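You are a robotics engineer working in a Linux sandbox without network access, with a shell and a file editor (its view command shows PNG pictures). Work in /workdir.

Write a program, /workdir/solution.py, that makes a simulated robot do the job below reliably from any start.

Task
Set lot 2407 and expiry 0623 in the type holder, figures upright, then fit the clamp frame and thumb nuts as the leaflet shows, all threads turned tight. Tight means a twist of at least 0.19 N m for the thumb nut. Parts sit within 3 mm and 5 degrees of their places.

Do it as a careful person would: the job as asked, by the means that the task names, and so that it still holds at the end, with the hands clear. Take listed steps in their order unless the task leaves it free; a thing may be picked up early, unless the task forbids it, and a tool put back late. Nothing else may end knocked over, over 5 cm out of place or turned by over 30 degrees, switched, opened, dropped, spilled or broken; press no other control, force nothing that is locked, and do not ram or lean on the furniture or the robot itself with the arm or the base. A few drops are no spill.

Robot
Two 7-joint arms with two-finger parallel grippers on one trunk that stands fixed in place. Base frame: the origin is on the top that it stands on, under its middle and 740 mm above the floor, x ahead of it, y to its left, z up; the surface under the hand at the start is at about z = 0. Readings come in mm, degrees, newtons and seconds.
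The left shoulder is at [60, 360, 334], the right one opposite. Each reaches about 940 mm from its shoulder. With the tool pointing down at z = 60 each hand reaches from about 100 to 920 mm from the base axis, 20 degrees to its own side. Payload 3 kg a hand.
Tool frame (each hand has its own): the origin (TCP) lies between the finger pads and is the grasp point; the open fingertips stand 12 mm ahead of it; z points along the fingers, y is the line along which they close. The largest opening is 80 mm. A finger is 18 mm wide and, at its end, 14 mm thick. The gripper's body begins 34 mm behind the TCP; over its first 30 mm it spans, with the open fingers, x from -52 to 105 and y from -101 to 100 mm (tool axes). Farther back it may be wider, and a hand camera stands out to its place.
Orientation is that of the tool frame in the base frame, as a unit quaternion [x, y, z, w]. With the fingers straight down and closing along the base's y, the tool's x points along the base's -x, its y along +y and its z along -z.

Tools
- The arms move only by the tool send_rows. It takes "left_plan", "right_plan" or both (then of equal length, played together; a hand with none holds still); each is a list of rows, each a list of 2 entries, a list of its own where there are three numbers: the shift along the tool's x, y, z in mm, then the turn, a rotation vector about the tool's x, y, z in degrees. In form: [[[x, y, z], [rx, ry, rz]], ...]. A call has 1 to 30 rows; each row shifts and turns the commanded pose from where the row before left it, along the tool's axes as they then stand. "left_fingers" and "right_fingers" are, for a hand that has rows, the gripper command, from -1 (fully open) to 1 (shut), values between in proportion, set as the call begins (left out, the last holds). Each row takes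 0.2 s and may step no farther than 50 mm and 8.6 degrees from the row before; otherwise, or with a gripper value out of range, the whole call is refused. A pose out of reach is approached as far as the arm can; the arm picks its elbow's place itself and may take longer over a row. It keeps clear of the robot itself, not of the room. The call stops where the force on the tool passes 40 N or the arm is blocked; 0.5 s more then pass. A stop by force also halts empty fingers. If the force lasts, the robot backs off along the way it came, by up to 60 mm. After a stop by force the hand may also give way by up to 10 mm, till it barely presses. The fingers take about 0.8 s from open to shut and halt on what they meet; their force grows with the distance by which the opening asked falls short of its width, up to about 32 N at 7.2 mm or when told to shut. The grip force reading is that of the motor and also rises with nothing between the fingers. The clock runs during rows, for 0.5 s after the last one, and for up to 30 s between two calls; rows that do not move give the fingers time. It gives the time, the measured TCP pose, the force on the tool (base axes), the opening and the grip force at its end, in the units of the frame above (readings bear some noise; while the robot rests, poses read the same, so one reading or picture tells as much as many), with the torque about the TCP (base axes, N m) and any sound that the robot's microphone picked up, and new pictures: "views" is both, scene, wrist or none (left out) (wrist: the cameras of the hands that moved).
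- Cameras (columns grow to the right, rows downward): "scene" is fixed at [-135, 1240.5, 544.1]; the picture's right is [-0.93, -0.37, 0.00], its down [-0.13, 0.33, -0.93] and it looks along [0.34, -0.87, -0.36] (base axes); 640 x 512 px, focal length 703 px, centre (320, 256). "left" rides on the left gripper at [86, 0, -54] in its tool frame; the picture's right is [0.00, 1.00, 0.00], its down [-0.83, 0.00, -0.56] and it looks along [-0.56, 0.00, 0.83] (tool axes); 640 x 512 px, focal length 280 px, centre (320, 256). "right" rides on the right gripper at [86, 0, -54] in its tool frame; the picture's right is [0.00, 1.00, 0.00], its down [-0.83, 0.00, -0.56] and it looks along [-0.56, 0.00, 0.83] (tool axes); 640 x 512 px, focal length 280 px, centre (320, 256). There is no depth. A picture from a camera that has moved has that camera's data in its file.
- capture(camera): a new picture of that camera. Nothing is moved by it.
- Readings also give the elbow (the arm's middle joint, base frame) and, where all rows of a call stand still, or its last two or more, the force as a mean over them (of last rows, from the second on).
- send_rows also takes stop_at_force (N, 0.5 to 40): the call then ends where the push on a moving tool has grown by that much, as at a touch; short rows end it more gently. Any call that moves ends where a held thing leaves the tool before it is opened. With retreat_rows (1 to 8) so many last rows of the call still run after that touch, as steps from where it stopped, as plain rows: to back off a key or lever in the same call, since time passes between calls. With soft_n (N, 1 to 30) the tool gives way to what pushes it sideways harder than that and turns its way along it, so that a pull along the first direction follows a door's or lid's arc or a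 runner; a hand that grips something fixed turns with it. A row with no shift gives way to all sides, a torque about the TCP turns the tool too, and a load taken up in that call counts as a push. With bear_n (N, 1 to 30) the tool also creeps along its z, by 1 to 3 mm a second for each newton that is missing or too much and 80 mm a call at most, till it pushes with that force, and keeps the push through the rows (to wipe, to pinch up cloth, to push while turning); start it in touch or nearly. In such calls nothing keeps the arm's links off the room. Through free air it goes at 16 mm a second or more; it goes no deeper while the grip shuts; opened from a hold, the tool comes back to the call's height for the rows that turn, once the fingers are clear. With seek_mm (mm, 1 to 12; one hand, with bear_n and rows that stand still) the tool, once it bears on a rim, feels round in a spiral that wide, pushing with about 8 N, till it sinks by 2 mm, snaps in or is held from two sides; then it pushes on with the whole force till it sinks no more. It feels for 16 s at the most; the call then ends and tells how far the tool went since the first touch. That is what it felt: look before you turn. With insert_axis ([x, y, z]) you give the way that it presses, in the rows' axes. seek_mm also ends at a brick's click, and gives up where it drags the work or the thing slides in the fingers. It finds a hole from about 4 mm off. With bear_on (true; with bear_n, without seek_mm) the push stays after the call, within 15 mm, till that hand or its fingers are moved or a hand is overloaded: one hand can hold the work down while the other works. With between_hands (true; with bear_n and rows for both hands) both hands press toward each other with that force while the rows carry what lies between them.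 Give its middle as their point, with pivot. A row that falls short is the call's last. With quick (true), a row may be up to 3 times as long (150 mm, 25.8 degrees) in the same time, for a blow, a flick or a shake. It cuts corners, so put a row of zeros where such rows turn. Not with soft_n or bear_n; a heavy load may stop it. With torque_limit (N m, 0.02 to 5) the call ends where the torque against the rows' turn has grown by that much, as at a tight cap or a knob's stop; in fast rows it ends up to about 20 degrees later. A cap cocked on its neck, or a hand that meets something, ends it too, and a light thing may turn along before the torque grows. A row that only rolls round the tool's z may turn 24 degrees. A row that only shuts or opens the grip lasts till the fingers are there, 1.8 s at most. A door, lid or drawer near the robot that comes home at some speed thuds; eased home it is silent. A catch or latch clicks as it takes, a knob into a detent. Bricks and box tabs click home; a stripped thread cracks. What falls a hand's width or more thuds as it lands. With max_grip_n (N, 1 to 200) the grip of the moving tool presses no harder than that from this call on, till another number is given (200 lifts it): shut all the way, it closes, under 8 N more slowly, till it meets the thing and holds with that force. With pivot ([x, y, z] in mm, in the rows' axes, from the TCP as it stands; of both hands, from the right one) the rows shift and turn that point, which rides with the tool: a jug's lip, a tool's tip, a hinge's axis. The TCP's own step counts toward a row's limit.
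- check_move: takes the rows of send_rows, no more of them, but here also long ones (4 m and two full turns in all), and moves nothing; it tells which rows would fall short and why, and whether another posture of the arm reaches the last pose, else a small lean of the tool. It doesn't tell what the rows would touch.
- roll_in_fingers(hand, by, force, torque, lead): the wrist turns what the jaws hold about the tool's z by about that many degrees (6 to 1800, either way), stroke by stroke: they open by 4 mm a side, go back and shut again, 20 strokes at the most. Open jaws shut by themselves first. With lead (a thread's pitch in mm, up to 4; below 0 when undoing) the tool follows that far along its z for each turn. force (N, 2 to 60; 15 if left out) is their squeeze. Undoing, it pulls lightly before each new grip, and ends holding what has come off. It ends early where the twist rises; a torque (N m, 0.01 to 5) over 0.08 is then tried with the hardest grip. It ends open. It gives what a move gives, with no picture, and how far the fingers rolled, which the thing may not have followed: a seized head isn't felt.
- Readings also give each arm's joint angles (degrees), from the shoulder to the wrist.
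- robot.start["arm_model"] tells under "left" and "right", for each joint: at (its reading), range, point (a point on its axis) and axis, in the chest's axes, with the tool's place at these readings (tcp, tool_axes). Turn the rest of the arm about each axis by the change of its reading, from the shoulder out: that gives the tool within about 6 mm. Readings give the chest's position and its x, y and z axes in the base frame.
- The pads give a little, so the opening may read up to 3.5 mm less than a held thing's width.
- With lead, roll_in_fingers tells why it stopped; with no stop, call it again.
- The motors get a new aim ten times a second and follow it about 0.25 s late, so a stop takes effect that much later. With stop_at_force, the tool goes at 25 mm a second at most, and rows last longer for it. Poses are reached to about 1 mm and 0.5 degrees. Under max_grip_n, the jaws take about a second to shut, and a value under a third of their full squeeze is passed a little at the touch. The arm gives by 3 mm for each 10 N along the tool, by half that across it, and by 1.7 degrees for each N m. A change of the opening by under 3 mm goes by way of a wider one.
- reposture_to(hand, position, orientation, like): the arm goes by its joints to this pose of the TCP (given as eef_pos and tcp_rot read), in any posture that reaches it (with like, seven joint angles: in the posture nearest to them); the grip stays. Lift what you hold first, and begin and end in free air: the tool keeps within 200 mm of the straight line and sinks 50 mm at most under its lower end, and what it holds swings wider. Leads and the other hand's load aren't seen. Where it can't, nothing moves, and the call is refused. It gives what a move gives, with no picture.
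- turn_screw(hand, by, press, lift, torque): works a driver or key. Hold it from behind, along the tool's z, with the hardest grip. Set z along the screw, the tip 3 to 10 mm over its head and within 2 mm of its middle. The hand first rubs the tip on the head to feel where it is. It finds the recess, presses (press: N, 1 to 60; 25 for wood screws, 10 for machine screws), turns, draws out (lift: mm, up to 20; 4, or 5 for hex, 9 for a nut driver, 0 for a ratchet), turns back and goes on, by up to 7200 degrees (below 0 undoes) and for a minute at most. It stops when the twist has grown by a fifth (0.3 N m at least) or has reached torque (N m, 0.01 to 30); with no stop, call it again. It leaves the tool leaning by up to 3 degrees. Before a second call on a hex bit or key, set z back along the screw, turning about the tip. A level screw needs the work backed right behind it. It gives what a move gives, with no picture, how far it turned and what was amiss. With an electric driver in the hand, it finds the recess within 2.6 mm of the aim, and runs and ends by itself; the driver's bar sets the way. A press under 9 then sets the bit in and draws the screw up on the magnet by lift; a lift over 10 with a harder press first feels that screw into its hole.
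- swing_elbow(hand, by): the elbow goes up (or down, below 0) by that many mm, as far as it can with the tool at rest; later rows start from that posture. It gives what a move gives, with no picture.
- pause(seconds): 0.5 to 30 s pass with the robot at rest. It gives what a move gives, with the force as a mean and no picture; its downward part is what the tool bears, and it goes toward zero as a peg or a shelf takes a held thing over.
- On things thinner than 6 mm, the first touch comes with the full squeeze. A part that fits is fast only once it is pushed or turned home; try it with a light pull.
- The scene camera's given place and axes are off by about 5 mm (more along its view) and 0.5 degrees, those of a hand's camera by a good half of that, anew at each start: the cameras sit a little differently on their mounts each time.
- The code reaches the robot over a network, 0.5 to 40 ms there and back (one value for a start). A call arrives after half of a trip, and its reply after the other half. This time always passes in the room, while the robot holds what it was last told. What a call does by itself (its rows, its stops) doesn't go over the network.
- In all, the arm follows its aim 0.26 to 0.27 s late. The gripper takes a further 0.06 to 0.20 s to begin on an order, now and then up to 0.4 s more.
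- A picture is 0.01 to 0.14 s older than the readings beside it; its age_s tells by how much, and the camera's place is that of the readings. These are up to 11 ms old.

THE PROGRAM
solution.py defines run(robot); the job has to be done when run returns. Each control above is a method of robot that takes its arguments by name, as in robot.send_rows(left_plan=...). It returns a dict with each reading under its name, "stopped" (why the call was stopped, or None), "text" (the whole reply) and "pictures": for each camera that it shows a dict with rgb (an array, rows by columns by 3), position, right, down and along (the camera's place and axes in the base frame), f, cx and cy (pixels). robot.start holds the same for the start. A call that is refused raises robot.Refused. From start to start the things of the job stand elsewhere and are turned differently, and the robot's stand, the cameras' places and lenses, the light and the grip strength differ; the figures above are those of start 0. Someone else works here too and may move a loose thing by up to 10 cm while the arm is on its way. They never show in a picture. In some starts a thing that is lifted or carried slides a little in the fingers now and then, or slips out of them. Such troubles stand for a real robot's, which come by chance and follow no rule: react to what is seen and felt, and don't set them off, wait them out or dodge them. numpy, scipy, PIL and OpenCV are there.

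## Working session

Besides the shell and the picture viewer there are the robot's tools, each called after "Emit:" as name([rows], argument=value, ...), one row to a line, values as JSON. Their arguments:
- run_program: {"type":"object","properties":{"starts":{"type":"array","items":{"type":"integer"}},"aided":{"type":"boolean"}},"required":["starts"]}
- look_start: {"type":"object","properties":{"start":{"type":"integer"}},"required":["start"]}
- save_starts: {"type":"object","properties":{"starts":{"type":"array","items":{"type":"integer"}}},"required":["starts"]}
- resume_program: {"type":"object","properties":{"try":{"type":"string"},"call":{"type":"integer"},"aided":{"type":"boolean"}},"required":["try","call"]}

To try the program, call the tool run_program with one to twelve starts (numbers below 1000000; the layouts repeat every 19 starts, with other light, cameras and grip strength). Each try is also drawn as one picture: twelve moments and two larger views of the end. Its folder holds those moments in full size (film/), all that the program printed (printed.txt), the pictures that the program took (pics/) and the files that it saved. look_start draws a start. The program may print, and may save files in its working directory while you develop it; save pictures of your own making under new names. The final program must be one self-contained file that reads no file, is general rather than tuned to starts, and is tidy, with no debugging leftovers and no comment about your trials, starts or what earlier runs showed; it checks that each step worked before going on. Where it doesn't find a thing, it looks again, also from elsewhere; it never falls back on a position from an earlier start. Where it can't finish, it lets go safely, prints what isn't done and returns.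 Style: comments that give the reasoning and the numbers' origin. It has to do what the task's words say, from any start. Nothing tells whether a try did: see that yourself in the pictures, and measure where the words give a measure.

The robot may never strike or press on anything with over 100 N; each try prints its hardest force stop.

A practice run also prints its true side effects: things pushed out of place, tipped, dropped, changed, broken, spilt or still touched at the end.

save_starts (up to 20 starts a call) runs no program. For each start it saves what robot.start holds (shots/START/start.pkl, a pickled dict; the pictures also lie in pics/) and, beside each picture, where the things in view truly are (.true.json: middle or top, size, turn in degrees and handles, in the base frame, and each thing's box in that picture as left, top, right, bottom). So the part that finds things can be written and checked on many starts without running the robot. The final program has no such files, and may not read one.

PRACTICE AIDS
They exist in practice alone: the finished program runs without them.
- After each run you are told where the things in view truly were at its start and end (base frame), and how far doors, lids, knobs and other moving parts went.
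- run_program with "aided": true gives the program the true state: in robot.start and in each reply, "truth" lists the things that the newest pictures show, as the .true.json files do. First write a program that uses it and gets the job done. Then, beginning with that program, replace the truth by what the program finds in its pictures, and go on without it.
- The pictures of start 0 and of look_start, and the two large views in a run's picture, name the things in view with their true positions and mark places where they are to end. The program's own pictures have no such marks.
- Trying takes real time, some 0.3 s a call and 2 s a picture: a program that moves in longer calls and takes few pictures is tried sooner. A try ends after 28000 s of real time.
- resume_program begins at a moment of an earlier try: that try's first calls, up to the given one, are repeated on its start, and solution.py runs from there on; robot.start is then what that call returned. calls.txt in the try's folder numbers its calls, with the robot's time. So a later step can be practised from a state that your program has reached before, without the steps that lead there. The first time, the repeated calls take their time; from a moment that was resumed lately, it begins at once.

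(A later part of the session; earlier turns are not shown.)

```bash
cd /workdir && ls -la src dev && wc -l src/*.py && cat build.sh
```

```text
dev:
total 128
drwxr-xr-x 2 agent agent  4096 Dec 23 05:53 .
drwxr-xr-x 8 agent agent  4096 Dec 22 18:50 ..
-rw-r--r-- 1 agent agent   256 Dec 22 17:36 cal1.npy
-rw-r--r-- 1 agent agent  1614 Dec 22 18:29 calib.py
-rw-r--r-- 1 agent agent   315 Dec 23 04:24 calls.py
-rw-r--r-- 1 agent agent  1043 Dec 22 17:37 cmp.py
-rw-r--r-- 1 agent agent 11667 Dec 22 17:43 core.py
-rw-r--r-- 1 agent agent  3083 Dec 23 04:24 debug.py
-rw-r--r-- 1 agent agent  5217 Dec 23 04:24 drops.py
-rw-r--r-- 1 agent agent   561 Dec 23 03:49 drv.py
-rw-r--r-- 1 agent agent  3805 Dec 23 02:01 dv.py
-rw-r--r-- 1 agent agent   361 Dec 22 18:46 ed.py
-rw-r--r-- 1 agent agent   440 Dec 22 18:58 exp1.py
-rw-r--r-- 1 agent agent   980 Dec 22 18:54 exp2.py
-rw-r--r-- 1 agent agent  3302 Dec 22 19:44 exp3.py
-rw-r--r-- 1 agent agent  1739 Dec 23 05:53 faults.py
-rw-r--r-- 1 agent agent  2600 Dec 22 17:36 fit_holder.py
-rw-r--r-- 1 agent agent  1150 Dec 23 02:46 full.py
-rw-r--r-- 1 agent agent  2838 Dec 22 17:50 gather.py
-rw-r--r-- 1 agent agent  1444 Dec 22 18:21 layouts.py
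-rwxr-xr-x 1 agent agent   305 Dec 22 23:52 lg.sh
-rw-r--r-- 1 agent agent  2008 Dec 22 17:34 lib0.py
-rw-r--r-- 1 agent agent  2841 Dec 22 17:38 meas.py
-rw-r--r-- 1 agent agent   568 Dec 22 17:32 mont.py
-rw-r--r-- 1 agent agent  2519 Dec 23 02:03 probe.py
-rw-r--r-- 1 agent agent   538 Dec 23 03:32 resume.py
-rw-r--r-- 1 agent agent  2147 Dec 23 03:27 sim.py
-rw-r--r-- 1 agent agent   328 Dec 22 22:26 survey.py
-rw-r--r-- 1 agent agent   958 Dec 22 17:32 vis0.py

src:
total 152
drwxr-xr-x 2 agent agent  4096 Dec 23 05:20 .
drwxr-xr-x 8 agent agent  4096 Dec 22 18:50 ..
-rw-r--r-- 1 agent agent   409 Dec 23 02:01 00_head.py
-rw-r--r-- 1 agent agent  5563 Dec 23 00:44 10_geometry.py
-rw-r--r-- 1 agent agent  7364 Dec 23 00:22 20_arms.py
-rw-r--r-- 1 agent agent  4624 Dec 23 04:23 30_view.py
-rw-r--r-- 1 agent agent  3840 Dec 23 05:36 35_parts.py
-rw-r--r-- 1 agent agent 11151 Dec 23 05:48 40_finding.py
-rw-r--r-- 1 agent agent  7273 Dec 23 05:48 45_types.py
-rw-r--r-- 1 agent agent  7572 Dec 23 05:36 48_nuts.py
-rw-r--r-- 1 agent agent 17381 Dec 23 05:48 50_scene.py
-rw-r--r-- 1 agent agent 15364 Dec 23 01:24 60_rig.py
-rw-r--r-- 1 agent agent  6052 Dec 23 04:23 70_grips.py
-rw-r--r-- 1 agent agent 20693 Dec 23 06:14 80_job.py
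-rw-r--r-- 1 agent agent 15619 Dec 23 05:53 90_steps.py
    15 src/00_head.py
   166 src/10_geometry.py
   142 src/20_arms.py
    84 src/30_view.py
    58 src/35_parts.py
   224 src/40_finding.py
   130 src/45_types.py
   135 src/48_nuts.py
   318 src/50_scene.py
   308 src/60_rig.py
   101 src/70_grips.py
   413 src/80_job.py
   314 src/90_steps.py
  2408 total
#!/bin/bash
cd /workdir; if [ -n "$1" ]; then cat src/*.py dev/debug.py dev/$1.py > solution.py; else cat src/*.py > solution.py; fi; python -c "compile(open('solution.py').read(),'s','exec')"
```

```bash
cd /workdir && cat src/80_job.py
```

```text
# ---------------------------------------------------------------------------
# Looking round, and taking parts up and putting them down.
# ---------------------------------------------------------------------------

STAND_OFF = 55.0  # from here the camera sees a part whole, ahead of the fingertips
EMPTY = 4.0  # an opening that no part leaves: the thinnest is 8 mm, and the pads give by 3.5
CARRY_HEIGHT = STUD_TOP + TRAVEL_GAP + 6  # of a carried part's underside

# Places to photograph, as (x, y, lean of the hand); the right hand takes their mirror images.
OVERVIEW = ((480, 380, 15), (480, 110, 15), (225, 70, 34), (260, 330, 34))
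OUTSKIRTS = ((540, 500, 20), (330, 540, 34), (150, 540, 34), (110, 140, 25), (380, 130, 34))


def backed(pose, by):
    return pose @ Pose((0, 0, -by))


def rolled(pose, degrees):
    return pose @ Pose((0, 0, 0), rot(2, degrees))


def screwed(tool, pivot, angles):
    """The poses of a tool that follows a nut clockwise down its thread, about the vertical through `pivot`."""
    return [flat_pose(*pivot[:2], -PITCH * a / 360, -a) @ tool.shifted(-pivot * (1, 1, 0)) for a in angles]


def way_in(tool, goal, stroke):
    return screwed(tool, goal.p, range(0, stroke + 1, 24))


class Berth:
    """Where a part is to be fitted: in one of the goal poses, with room to turn it there by `stroke`."""

    def __init__(self, rig, kind, goals, stroke=0):
        self.rig, self.goals, self.stroke = rig, goals, stroke
        self.known = {}
        efforts = ((hand, grip, self.effort(hand, grip)) for hand in HANDS for grip in grips(kind, goals[:1], 'fitting'))
        self.ways = sorted(((grip.cost + e[0], hand, grip, e[1]) for hand, grip, e in efforts if e), key=lambda way: way[0])
        self.least_cost = self.ways[0][0] if self.ways else np.inf

    def effort(self, hand, grip):
        """(cost, goal) of the best goal that a hand can reach with this grip, or None."""
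        found = []
        for goal in self.goals:
            tool = goal @ grip.tool
            key = hand, tuple((12 * tool.R).round().flat)
                self.known[key] = self.rig.posture_for(hand, [tool.shifted(45 * Z)] + way_in(tool, goal, self.stroke))
            if self.known[key]:
                found.append((self.known[key][0], goal))
        return min(found, key=lambda f: f[0], default=None)


class Worker:
    def __init__(self, robot):
        self.scene = Scene()
        self.rig = Rig(robot, self.scene.room)
        self.held = None  # the part in the fingers
        self.grip = None  # how it was taken
        self.inside = None  # its pose in the tool frame
        self.scene_of_work = None  # where to look first after a trouble
        self.searches = 0
        self.missed = []  # tool poses at which the fingers did not get hold of a part

    @property
    def hand(self):
        return self.rig.active

    # Finding things

    def look(self, target, distance, wish, hands=HANDS):
        view = self.rig.look(target, distance, wish, hands)
        return [view] if view else []

    def photograph(self):
        return self.scene.prepare(self.rig.photograph(self.hand))

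    def overview(self):
        """Pictures of the whole table, each time from other places. At 285 mm a pixel is a millimetre."""
        places, shift = (OVERVIEW, OUTSKIRTS)[self.searches % 2], (0, 45, -45)[self.searches // 2 % 3]
        self.searches += 1
        views = []
        for hand in sorted(HANDS, key=lambda hand: hand != self.hand):
            for x, y, lean in places:
                views += self.look(vec(x, SIDE[hand] * y + shift, 0), 285, facing(shift, lean), (hand,))
        return views

    def two_views(self, place, distance):
        views = self.look(place, distance, lambda yaw, lean, sight: abs(lean - 25) / 12)
        for first in views[:1]:
            views += self.look(place, distance - 30, lambda yaw, lean, sight:
                               abs(angle_between(sight, first.camera.R[:, 2]) - 35) / 8 + abs(lean - 10) / 20)
        return [self.scene.prepare(view) for view in views]

    def take_stock(self, views):
        """Brings the scene up to date. While a nut is missing, whatever could be one gets a closer look."""
        scene = self.scene
        scene.update(views)
        for place in scene.stray_nuts(views)[:3] if scene.count('nut') < len(STUDS_Y) else ():
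            if scene.count('nut') < len(STUDS_Y):
                scene.add_stray_nut(self.two_views(place, 175), place)

    def search(self):
        self.take_stock([self.scene.prepare(view) for view in self.overview()])

    def review(self, place):
        """Looks at a place from far enough to take in 150 mm round it."""
        self.take_stock(self.two_views(place, 230))

    # Planning

    @staticmethod
    def room_for(tool, grip, room, openings):
        """(opening, cost) of the widest of these openings with which the hand can come in to a pose."""
        way = [backed(tool, d) for d in (0, 10, 25, 40, STAND_OFF)]
        for cost, extra in enumerate(openings):
            gaps = hand_boxes(grip.width + extra).gap(np.array([w.p for w in way]), np.array([w.R for w in way]), room)
            if gaps.min() > FLOOR_GAP - 0.6:
                return grip.width + extra, 0.7 * cost
        return None

    def pick_options(self, part, candidates, pose=None, hands=HANDS, enough=6):
        """(cost, hand, grip, opening, joints at the stand-off) for the grips that can be taken, best first."""
        pose, room, options = pose or part.pose, self.scene.room(part), []
        if part.kind == 'type':  # the fingers have to get past its wider foot too
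            room = Boxes.join([room, TYPE.at(pose)])
        for grip in candidates:
            if len(options) >= enough and grip.cost > min(o[0] for o in options) - 1:
                break
            tool = pose @ grip.tool
            fits = foot_gap(tool) > SELF_GAP and self.room_for(tool, grip, room, (16, 10, 6))
            misses = sum(tool.is_near(missed, 8, 10) for missed in self.missed)
            for hand in hands if fits and misses < 3 else ():
                effort = self.rig.effort(hand, [backed(tool, STAND_OFF), tool])
                if effort:
                    options.append((grip.cost + fits[1] + effort[0] + 2 * misses, hand, grip, fits[0], effort[1]))
        return sorted(options, key=lambda option: option[0])

    def plan_fitting(self, part, berth, pose=None):
        """The best way to pick a part up, where it is or from a given pose, and fit it with the same grip.

        Its cost leaves out what any way into that berth would cost.
        """
        pose, plans = pose or part.pose, []
        candidates = grips(part.kind, [pose, berth.goals[0]], 'fitting') if pose.R[2, 2] > UPRIGHT_COSINE else []
        for hand in HANDS:
            usable = [grip for grip in candidates if berth.effort(hand, grip)]
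            for cost, _, grip, opening, q in self.pick_options(part, usable, pose, (hand,), 4):
                effort, goal = berth.effort(hand, grip)
                plans.append((cost + effort - berth.least_cost, hand, grip, opening, q, goal))
        return min(plans, key=lambda plan: plan[0], default=None)

    def plan_moving(self, part, berth):
        """The best way to pick a part up and put it down upright on a free spot, ready for its berth if it has one.

        Failing that, it is laid where it can be stood up from: on its side, or just as it lies now.
        """
        spots = self.scene.free_spots(part, berth.goals[0].p if berth else part.middle)
        for choice in (UPRIGHT[part.kind], [] if part.upright else ON_ITS_SIDE[part.kind] + [Rest(part.kind, part.pose.R)]):
            best = None
            for rest in choice:
                if choice is UPRIGHT[part.kind]:
                    sequel = berth and partial(self.plan_fitting, part, berth)
                else:
                    sequel = partial(self.plan_righting, part, self.righting_grips(part.kind, rest.pose))
                options = self.pick_options(part, grips(part.kind, [part.pose, rest.let_go], 'moving'))
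                for cost, hand, grip, opening, q in options[:6]:
                    budget = best[0] - rest.cost - cost if best else np.inf
                    place = self.plan_putting(part, hand, grip, rest, spots, sequel, budget)
                    if place:
                        best = (rest.cost + cost + place[0], hand, grip, opening, q, place[1], rest)
            if best:
                return best
        return None

    def plan_righting(self, part, candidates, pose):
        return next(iter(self.pick_options(part, candidates, pose, enough=1)), None)

    @staticmethod
    def righting_grips(kind, pose):
        found = [grip for rest in UPRIGHT[kind] for grip in grips(kind, [pose, rest.let_go], 'moving')]
        return sorted(found, key=lambda grip: grip.cost)[:4]

    def plan_putting(self, part, hand, grip, rest, spots, sequel, budget):
        """(cost, pose) of the best spot and heading at which a hand can put a part down, if that is within budget.

        sequel(pose) plans the step after. It has to exist, and counts as far as it is awkward.
        """
        room, best = self.scene.room(part), None
        standing = room.above(1)
        for spot_cost, spot in spots:
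            places = []
            for place in (flat_pose(*spot, yaw) for yaw in range(0, 360, 30) if spot_cost < budget - 0.5):
                goal = place @ rest.let_go
                tool = goal @ grip.tool
                found = (SHAPES[part.kind].gap(goal.p[None], goal.R[None], standing)[0] > 10
                         and self.room_for(tool, grip, room, (16,))
                         and self.rig.posture_for(hand, [backed(tool, STAND_OFF), tool]))
                if found:
                    places.append((spot_cost + found[0], place))
            for cost, place in sorted(places, key=lambda p: p[0]):
                after = cost < budget and (sequel(place @ rest.pose) if sequel else (0,))
                if after and cost + max(after[0] - 2.5, 0) < budget:
                    budget = cost + max(after[0] - 2.5, 0)
                    best = budget, place
        return best

    def plan_salvaging(self, part):
        """Like plan_moving, for a part that is cornered or leans on something: any hold, and down as it falls."""
        scene, up = self.scene, part.pose.R[:, 2]
        # A frame on its edge topples beyond 13 degrees.
        rest = Rest(part.kind, part.pose.R, 18 * np.cross(up, Z) * (part.kind == 'frame'))
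        spots = [(cost, spot) for cost, spot in scene.free_spots(part, part.middle)
                 if part.kind == 'frame' or np.diff(scene.crowding(part, np.array([spot, part.middle])))[0] > 0.3]
        for option in self.pick_options(part, rough_grips(part)) if spots else ():
            place = self.plan_putting(part, *option[1:3], rest, spots, None, np.inf)
            if place:
                return *option, place[1], rest
        return None

    # Handling

    def take(self, part, hand, grip, opening, q):
        self.scene_of_work = part.middle
        self.rig.travel(hand, q)
        self.rig.set_fingers(hand, opening)
        if not part.placed:  # a nut on its stud cannot have strayed
            self.take_aim(part)
        self.close_on(part, grip, opening)

    def take_aim(self, part):
        """A last look from close by: someone may have moved the part meanwhile."""
        scene, view, figure, planned = self.scene, self.photograph(), part.figure, part.pose
        if not scene.confirm(part, [view]):
            scene.parts.remove(part)
            raise Trouble(f'the {part.kind} is not where it was')
        if part.kind == 'type' and scene.read(part, [view]):
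            reversed_ = part.pose.R[:, 0] @ planned.R[:, 0] < 0
            if figure is not None and (part.figure != figure or reversed_ and figure != '0'):
                raise Trouble('the figure reads differently from close by')
            if reversed_:
                part.pose, part.figure = part.pose @ HALF_TURN, figure

    def close_on(self, part, grip, opening):
        rig, scene, hand, tool = self.rig, self.scene, self.hand, part.pose @ grip.tool
        rig.check_way(hand, [tool])
        if rig.feel(hand, tool, 18, 6) and norm(rig.pose(hand).p - tool.p) > 3:
            scene.parts.remove(part)
            self.missed.append(tool)
            raise Trouble('the fingers met something on their way in')
        rig.send(hand, [STILL] * 6, 0)
        log('gripped', rig.opening(hand), rig.reading[f'{hand}_grasp_force'], tool.inverse()(rig.pose(hand).p))
        scene.parts.remove(part)
        self.grip = grip
        if not self.grip_is_true():
            self.missed.append(tool)
            rig.set_fingers(hand, opening)
            raise Trouble(f'the fingers did not close on the {part.kind} as they should')
        # The pads square the part up and centre it between them; along them it stays where it was.
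        inside = grip.tool.inverse()
        error = (rig.pose(hand).inverse() @ part.pose)(grip.centre) - inside(grip.centre)
        self.hold(part, inside.shifted(error * (1, 0, 1)))

    def pick(self, part, *how):
        self.take(part, *how)
        if self.scene.on_block(part):
            self.draw_out(part)
        self.rig.rise(self.hand, CARRY_HEIGHT)
        self.check_grip()

    def draw_out(self, part):
        """Lifts a part that may sit in a pocket or on the studs, giving way sideways so that it does not jam."""
        rig, start = self.rig, self.rig.aims[self.hand]
        stopped = rig.send(self.hand, rig.rows(start, start.shifted(20 * Z), 1.25), soft_n=2, stop_at_force=15)
        log('   drawn', stopped, rig.pose(self.hand).p - start.p)
        if stopped:
            self.missed.append(start)
            self.release(part.pose)
            raise Trouble(f'the {part.kind} is stuck')

    def hold(self, part, inside):
        self.held, self.inside = part, inside
        self.rig.load = SHAPES[part.kind].at(inside)

    def grip_is_true(self):
        return -self.grip.give < self.rig.opening(self.hand) - self.grip.width < 1.5

    def check_grip(self):
        if not self.grip_is_true():
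            raise Trouble(f'the {self.held.kind} has slipped')

    def carry(self, goal, aside=0, stroke=0):
        """Takes the held part to over a goal pose, in a posture that lets the hand go down and turn there."""
        rig, tool = self.rig, goal @ self.inside.inverse()
        lowest = rig.outline(rig.opening(self.hand)).at(tool).corners()[:, 2].min()
        way = [tool.shifted(aside + (CARRY_HEIGHT - lowest) * Z)] + way_in(tool, goal, stroke)
        found = rig.posture_for(self.hand, way, rig.joints(self.hand))
        if not found:
            raise Trouble('the place is out of reach')
        rig.travel(self.hand, found[1])
        rig.check_way(self.hand, way[1:])

    def inspect(self):
        """Looks how far the held part has slid or swivelled between the pads. False if it can't be made out."""
        view, kind, middle = self.photograph(), self.held.kind, self.inside(self.grip.centre)
        if view.opening < EMPTY:
            raise Trouble(f'the {kind} has slipped')

        def fit(x, z, swivel, loose):
            start = Pose(middle + (x, 0, z), rot(1, swivel)) @ self.inside.shifted(-middle)
            quality, pose = self.scene.refine(kind, [view], view.tool @ start, leeway((3, 0.3, 3), (0.1, loose, 0.1), view.tool.R))
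            seen = view.tool.inverse() @ pose
            # The bolder a fit, the better it has to be.
            doubt = 0.008 * (loose + norm(seen(self.grip.centre) - middle)) + 0.002 * norm(rotvec(seen.R @ self.inside.R.T))
            return quality - doubt, quality, seen

        fits = [fit(0, 0, 0, 0.1), fit(0, 0, 0, 4)]
        for swivels, loose in (((0,), 0.1), ((0, -15, 15, -35, 35), 4)):
            if max(found[1] for found in fits) < SURE_FIT[kind]:
                fits += [fit(*start, loose) for start in product((-10, -5, 0, 5, 10), (-4, 0, 4, 8, 12), swivels)]
        _, quality, seen = max(fits, key=lambda found: found[0])
        log('in hand', kind, round(fits[0][1], 2), round(quality, 2), len(fits), seen(self.grip.centre) - self.inside(self.grip.centre), rotvec(seen.R @ self.inside.R.T), self.rig.opening(self.hand))
        if quality > GOOD_FIT[kind]:
            self.hold(self.held, seen)
        return quality > GOOD_FIT[kind]

    def is_down(self, goal, slack):
        """Whether the held part is at its goal pose, or no more than `slack` above it."""
        offset = goal.inverse()((self.rig.pose(self.hand) @ self.inside).p)
        log('   offset', offset)
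        return offset[2] < slack and norm(offset[:2]) < 6

    def release(self, pose):
        """Lets the held part go, taking it to be at this pose, and backs off."""
        rig, part = self.rig, self.held
        rig.set_fingers(self.hand, max(self.grip.width, rig.opening(self.hand)) + 10)
        self.held = rig.load = None
        part.pose = pose
        self.scene.parts.append(part)
        self.scene_of_work = part.middle
        rig.line(self.hand, backed(rig.aims[self.hand], STAND_OFF), 10)

    def put_down(self, goal, comes_to_rest):
        rig, part = self.rig, self.held
        self.carry(goal)
        unsure = 0 if self.inspect() else 15
        tool = goal @ self.inside.inverse()
        rig.line(self.hand, tool.shifted(35 * Z), 12)
        rig.feel(self.hand, tool.shifted(-4 * Z), 12 + unsure, 3)
        self.release(comes_to_rest)
        view = self.photograph()
        if not self.scene.confirm(part, [view]):
            raise Trouble(f'the {part.kind} is not as it was put down')
        if part.kind == 'type':
            self.scene.read(part, [view])

    def move(self, part, plan, budget=np.inf):
        """Carries out a plan to put a part elsewhere, if there is one within budget."""
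        log('move plan', part.kind, part.figure, part.middle, part.pose.R[:, 2], plan and (round(plan[0], 1), plan[1], round(plan[2].width), 'ROUGH' * (plan[2].give != 4.5), plan[5].p, [round(angle_between((p @ plan[2].tool).R[:, 2], -Z)) for p in (part.pose, plan[5] @ plan[6].let_go)], round(angle_between(plan[6].let_go.R[:, 2], Z))))
        if not plan or plan[0] > budget:
            return False
        self.pick(part, *plan[1:5])
        place, rest = plan[5:]
        part.outings += 1
        self.put_down(place @ rest.let_go, place @ rest.pose)
        return True

    def bring_out(self, parts, berth):
        """Gets one of these parts upright and into the open, or a step nearer to that."""
        def distance(other):
            return min(norm(other.middle - part.middle) for part in parts)

        neighbours = [other for other in self.scene.loose() if other not in parts and other.kind != 'frame' and distance(other) < 120]
        for group, bound_for in ((parts, berth), (sorted(neighbours, key=distance), None)):
            if (any(self.move(part, self.plan_moving(part, bound_for)) for part in group)
                    or any(self.move(part, self.plan_salvaging(part)) for part in group)):
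                return
        self.rig.shunned.clear()
        self.missed.clear()
        self.scene_of_work = parts[0].middle
        raise Trouble(f'there is no way to take hold of the {parts[0].kind}')

    def get_clear(self):
        """Leaves the working hand empty and up in the air."""
        rig, part = self.rig, self.held
        if self.hand is None:
            return
        if part and part.placed:  # a nut on its thread must not be pulled
            self.release(part.pose)
        elif part and rig.opening(self.hand) < EMPTY:
            self.held = rig.load = None
            self.scene_of_work = rig.pose(self.hand).p * (1, 1, 0)
        rig.rise(self.hand, CARRY_HEIGHT)
        if self.held:
            rest = Rest(part.kind, part.pose.R)
            spots = self.scene.free_spots(part, rig.pose(self.hand).p)
            place = self.plan_putting(part, self.hand, self.grip, rest, spots, None, np.inf)
            goal = place[1] @ rest.pose if place else part.pose
            self.put_down(goal, goal)

    def recover(self):
        """After a trouble: gets clear and looks what has become of things. Further troubles may come of it."""
        for _ in range(3):
            try:
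                self.get_clear()
                if self.scene_of_work is not None:
                    self.review(self.scene_of_work)
                return
            except Trouble as trouble:
                log('TROUBLE in recovery:', trouble)
                continue
```

```bash
cd /workdir && cat src/90_steps.py
```

```text
# ---------------------------------------------------------------------------
# The steps of the leaflet.
# ---------------------------------------------------------------------------

TRIES = 20  # for any one step; standing a part up or looking for it counts as a try
AWKWARD = 6.5  # the cost of a plan that leaves the hand next to no room; an easy one costs under 1

LONG_STROKE, SHORT_STROKE = 120, 48  # degrees that the wrist turns a nut in one grip
# Twists in N m. A nut runs down with under 0.05. The pads slip on its knurl at 0.3 to 0.4.
SEATING_TWIST, FINAL_TWIST, PROOF_TWIST = 0.15, 0.4, 0.24


class Job(Worker):
    def __init__(self, robot):
        super().__init__(robot)
        self.steps = {'withdrawing the hands': self.withdraw, 'finding the type holder': self.survey,
                      'laying the parts out': self.lay_out}
        self.steps.update({self.type_step(slot): partial(self.set_type, slot) for slot in range(len(CODE))})
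        self.steps.update({'proofreading the code': self.proofread, 'the clamp frame': self.fit_frame,
                           'the thumb nut at the LOT end': partial(self.fit_nut, STUDS_Y[0]),
                           'the thumb nut at the EXP end': partial(self.fit_nut, STUDS_Y[1])})
        self.done = set()
        self.types = {}  # by pocket
        self.first_views = []

    @staticmethod
    def type_step(slot):
        return f'figure {CODE[slot]} in pocket {slot + 1}'

    def undone(self):
        return [name for name in self.steps if name not in self.done]

    def work(self):
        """Always takes the first step that is not done. A step returns True once it has checked its result."""
        tries = dict.fromkeys(self.steps, TRIES)
        while self.undone() and tries[self.undone()[0]]:
            name = self.undone()[0]
            tries[name] -= 1
            log('==', name)
            try:
                if self.held:  # looking and taking would open the fingers
                    self.get_clear()
                elif self.steps[name]():
                    self.done.add(name)
            except Trouble as trouble:
                print(f'{name}: {trouble}')
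                log('TROUBLE', trouble)
                self.recover()

    def finish(self):
        """Leaves the hands empty and clear."""
        for _ in range(3):
            try:
                self.get_clear()
                if self.hand:
                    self.rig.travel(self.hand, PARKED, parking=True)
                return
            except Trouble as trouble:
                print(f'parking: {trouble}')

    def withdraw(self):
        self.rig.withdraw()
        return True

    def survey(self):
        scene, views = self.scene, self.first_views
        views += self.overview()
        if not scene.find_leaflet(views) and self.searches < 2:
            return False
        for view in views:
            scene.prepare(view)
        if not scene.find_holder(views):
            return False
        self.calibrate(views)
        scene.furnish()
        scene.find_board(views)
        scene.find_spares(views)
        scene.update(views)
        while not scene.is_complete() and self.searches < 3:  # a part not seen is a part in the way
            self.search()
        del scene.fixed['unknown']
        log('PARTS', scene.holder.p, scene.holder.yaw, *[f'\n  {p.kind} {p.figure} {p.middle} {p.pose.R[:, 2]}' for p in scene.parts])
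        return True

    def calibrate(self, earlier):
        """Fits each camera's mount, and the holder's pose, to the pockets seen from three sides.

        The mounts are millimetres off the data sheet, and a type has 0.45 mm of play in its pocket.
        """
        scene, views, poses = self.scene, {}, []
        for hand in sorted(HANDS, key=lambda hand: hand != self.hand):
            views[hand] = [view for view in earlier if view.hand == hand]
            for y, yaw, lean in ((50, 0, 20), (0, -90 * SIDE[hand], 0), (-50, 180, 10)):
                views[hand] += map(scene.prepare, self.look(scene.holder((0, y, BLOCK_TOP)), 150, facing(yaw, lean), (hand,)))
            pose, self.rig.mounts[hand], quality = calibrate_camera(views[hand], scene.holder)
            log('calibrated', hand, pose.p, round(pose.yaw, 2), round(quality, 2))
            poses.append(pose)
            # A true calibration has nine tenths of the edge points in place, and both hands agree to 0.4 mm.
            if quality < 0.75 or norm(pose.p - poses[0].p) > 1.2:
                raise Trouble(f'the {hand} camera could not be calibrated')
        scene.holder = flat_pose(*(poses[0].p + poses[1].p)[:2] / 2, 0, heading(poses[0].R[:, 0] + poses[1].R[:, 0]))

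    def lay_out(self):
        """Brings out the parts that the hand could not get at once the holder is full."""
        scene = self.scene
        scene.fixed['full holder'] = FULL_HOLDER.at(scene.holder)
        cornered = [part for part in scene.loose() if scene.fixed['holder'].distance(part.middle).min() < 100
                    and not self.pick_options(part, grips(part.kind, [part.pose], 'moving'), enough=1) and part.outings < 3]
        del scene.fixed['full holder']
        for part in cornered[:1]:
            log('cornered', part.kind, part.middle)
            part.outings += 1
            self.move(part, self.plan_moving(part, None) or self.plan_salvaging(part))
        return not cornered

    def fetch(self, parts, berth):
        """Picks up one of the parts, for the one of the berth's goal poses that is returned.

        Where something else has to be done first, that is done and None is returned.
        """
        scene = self.scene
        in_the_way = [part for part in scene.loose() if scene.on_block(part)]
        if not parts:
            self.search()
            return None
        if np.isinf(berth.least_cost):
            self.rig.shunned.clear()
            raise Trouble('neither hand reaches the place')
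        plans = [(plan, part) for part in parts if in_the_way in ([], [part])
                 for plan in [self.plan_fitting(part, berth)] if plan]
        log('fit plans', *[f'{plan[0]:.1f} {plan[1]} {part.middle.round()} lean {angle_between(plan[2].tool.R[:, 2], -Z):.0f}' for plan, part in plans])
        if plans:
            plan, part = min(plans, key=lambda p: p[0][0] + norm(p[1].middle - berth.goals[0].p) / 400)
            if plan[0] > AWKWARD and not part.outings and self.move(part, self.plan_moving(part, berth), plan[0] - 3):
                return None
            self.pick(part, *plan[1:5])
            return plan[5]
        if in_the_way:
            self.bring_out(in_the_way, None)
        else:
            self.bring_out(sorted(parts, key=lambda part: not part.upright), berth)
        return None

    def seat(self, goal, depth, slack, stroke=0):
        """Brings the held part over its place and presses it the last `depth` mm, less `slack`, into it."""
        rig, hand, kind = self.rig, self.hand, self.held.kind
        for _ in range(2):
            # Beside the block a type is seen against the table, not against the brass of those already set.
            self.carry(goal, self.scene.holder.R @ vec(30 * (kind == 'type'), 0, 0), stroke)
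            if not self.inspect() or not self.grip_is_true():
                raise Trouble(f'the {kind} has shifted in the fingers')
            tool = goal @ self.inside.inverse()
            rig.line(hand, tool.shifted((depth + 22) * Z), 8)
            if rig.feel(hand, tool.shifted((depth + 3) * Z), 19, 6):
                self.scene_of_work = goal.p
                raise Trouble(f'something is in the way of the {kind}')
            push = {'bear_n': 8, 'insert_axis': (-tool.R[2]).tolist()}  # straight down, in the tool's axes
            rig.send(hand, [STILL] * 10, **push)
            for radius in (2.5, 4.5):
                if not self.is_down(goal, slack) and self.grip_is_true():
                    rig.send(hand, [STILL] * 6, seek_mm=radius, **push)
            self.check_grip()
            if self.is_down(goal, slack):
                return
            rig.rise(hand, CARRY_HEIGHT)
        raise Trouble(f'the {kind} does not go into its place')

    def is_in_place(self, part, goal):
        """Whether a picture shows a part in its place: one from where the hand is, or else from another side."""
        self.scene_of_work = part.middle
        if self.scene.sits_at(part, goal, [self.photograph()]):
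            return True
        return any(self.scene.sits_at(part, goal, [self.scene.prepare(view)])
                   for yaw in (0, 180) for view in self.look(part.middle, 140, facing(yaw, 10)))

    def fit(self, parts, berth, depth, slack):
        """Puts one of the types, or the frame, into its berth and returns it. None if something else came first."""
        for part, goal in product(parts, berth.goals):  # one that slipped from the fingers may have fallen into place
            if part.pose.is_near(goal, 3, 6) and self.is_in_place(part, goal):
                part.pose, part.placed = goal, True
                return part
        goal, part = self.fetch(parts, berth), self.held
        if goal:
            self.seat(goal, depth, slack)
            self.release(goal)
            part.placed = self.is_in_place(part, goal)
            if not part.placed:
                raise Trouble(f'the {part.kind} is not seen in its place')
        return part

    def set_type(self, slot):
        scene, figure, pocket = self.scene, CODE[slot], self.scene.pocket(slot)
        types = [part for part in scene.loose('type') if part.figure == figure]
        unread = [part for part in scene.loose('type') if part.figure is None]
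        either_way = Berth(self.rig, 'type', [pocket, pocket @ HALF_TURN])
        if unread and not types:
            for part in [part for part in unread if part.upright][:1]:
                self.review(part.middle)
                if part.figure or part not in scene.parts:
                    return False
            self.bring_out(unread, either_way)
            return False
        # A nought is the same either way up.
        berth = either_way if figure == '0' else Berth(self.rig, 'type', [pocket])
        self.types[slot] = self.fit(types, berth, BLOCK_TOP - POCKET_FLOOR, 3)
        return self.types[slot] is not None

    def proofread(self):
        """Reads the whole code again before the frame locks it in."""
        scene = self.scene
        self.scene_of_work = scene.holder.p
        views = [scene.prepare(view) for y in (45, -45) for view in self.look(scene.holder((0, y, 48)), 140, facing(0, 25))]
        if not views:
            raise Trouble('the holder cannot be looked at')
        for slot, part in self.types.items():
            pocket = scene.pocket(slot)
            part.placed = (scene.sits_at(part, part.pose, views) and scene.read(part, views) and part.figure == CODE[slot]
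                           and (part.figure == '0' or part.pose.R[:, 0] @ pocket.R[:, 0] > 0))
            if not part.placed:
                self.done.discard(self.type_step(slot))
        if not all(part.placed for part in self.types.values()):
            raise Trouble('the code does not read as it should')
        return True

    def fit_frame(self):
        seat = self.scene.holder.shifted(BLOCK_TOP * Z)
        berth = Berth(self.rig, 'frame', [seat, seat @ HALF_TURN])
        return self.fit(self.scene.loose('frame'), berth, STUD_TOP - BLOCK_TOP, 2) is not None

    def fit_nut(self, y):
        seat = self.scene.nut_seat(y)
        berth = Berth(self.rig, 'nut', [rolled(seat, yaw) for yaw in range(0, 360, 30)], LONG_STROKE)
        if berth.least_cost > AWKWARD:  # close to an arm's foot the hand has little room to turn
            berth = Berth(self.rig, 'nut', berth.goals, SHORT_STROKE)
        nut = self.scene.nut_on(y)
        if nut:
            self.take_again(nut, berth)
        else:
            goal = self.fetch(self.scene.loose('nut'), berth)
            if not goal:
                return False
            nut, thread = self.held, STUD_TOP - seat.p[2]
            self.seat(goal, thread, THREAD_START + 1 - seat.p[2], berth.stroke)
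            nut.pose, nut.placed = goal, True
        if not self.screw_down(nut.pose, berth.stroke):
            # If it comes off at a light pull, the thread has not taken, and it is put on afresh.
            nut.placed = self.rig.feel(self.hand, self.rig.aims[self.hand].shifted(10 * Z), 10, 4)
            raise Trouble('the nut does not come tight')
        self.release(nut.pose)
        if not self.is_in_place(nut, nut.pose):
            raise Trouble('the nut is not seen down on the frame')
        return True

    def take_again(self, nut, berth):
        """Grips a nut that is already on its stud. The pads are long enough for any height on the thread."""
        for _, hand, grip, nut.pose in berth.ways:
            for option in self.pick_options(nut, [grip], hands=(hand,)):
                return self.take(nut, *option[1:])
        self.rig.shunned.clear()
        self.missed.clear()
        raise Trouble('neither hand reaches the nut')

    def turn_nut(self, pivot, degrees, step, twist):
        """Grips, and turns clockwise about a vertical line. Returns (angle turned, whether the twist stopped it)."""
        rig, hand = self.rig, self.hand
        start = rig.aims[hand]
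        rows = rig.rows_through(start, screwed(start, pivot, range(step, degrees + 1, step)))
        stopped = rig.send(hand, [STILL] + rows, 0, torque_limit=twist)
        log('   turn', round(wrap(start.yaw - rig.pose(hand).yaw)), rig.pose(hand).p, rig.reading[f'{hand}_ft_force'], rig.reading[f'{hand}_wrist_torque'], rig.opening(hand))
        self.check_grip()
        return wrap(start.yaw - rig.pose(hand).yaw), bool(stopped) and 'torque' in stopped

    def turn_back(self, home, pivot):
        """Opens by 4.5 mm a side and goes back for the next stroke."""
        rig, hand = self.rig, self.hand
        back = wrap(home.yaw - rig.aims[hand].yaw)
        way = screwed(home, pivot, np.linspace(back, 0, 2 + int(abs(back) / 8)))
        stopped = rig.send(hand, [STILL] + rig.rows_through(rig.aims[hand], way), self.grip.width + 9)
        if stopped:
            raise Trouble(stopped)

    def screw_down(self, goal, span):
        """Runs the held nut down its stud and tightens it, stroke by stroke. Returns whether it came tight."""
        rig, hand = self.rig, self.hand
        start, turned = rig.aims[hand], 0.0
        pivot, home = (start @ self.inside).p, goal @ self.grip.tool

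        def stroke(degrees, step, twist):
            nonlocal pivot, turned
            if turned:
                pivot = goal.p
                self.turn_back(home.shifted(max(start.p[2] - home.p[2] - PITCH * turned / 360, 0) * Z), pivot)
            angle, firm = self.turn_nut(pivot, degrees, step, twist)
            turned += max(angle, 10)
            return firm

        # Six turns bring it down on the frame; nine leave room for a late start of the thread.
        while turned < 9 * 360:
            if stroke(span, 8, SEATING_TWIST):
                for _ in range(2):
                    stroke(SHORT_STROKE, 6, FINAL_TWIST)
                if stroke(SHORT_STROKE, 4, PROOF_TWIST):
                    log('   tight after', turned)
                    return True
        return False


def run(robot):
    job = Job(robot)
    try:
        job.work()
    finally:
        job.finish()
    print('Not done: ' + '; '.join(job.undone()) if job.undone() else 'The code is set, the frame is on and both nuts are tight.')
```

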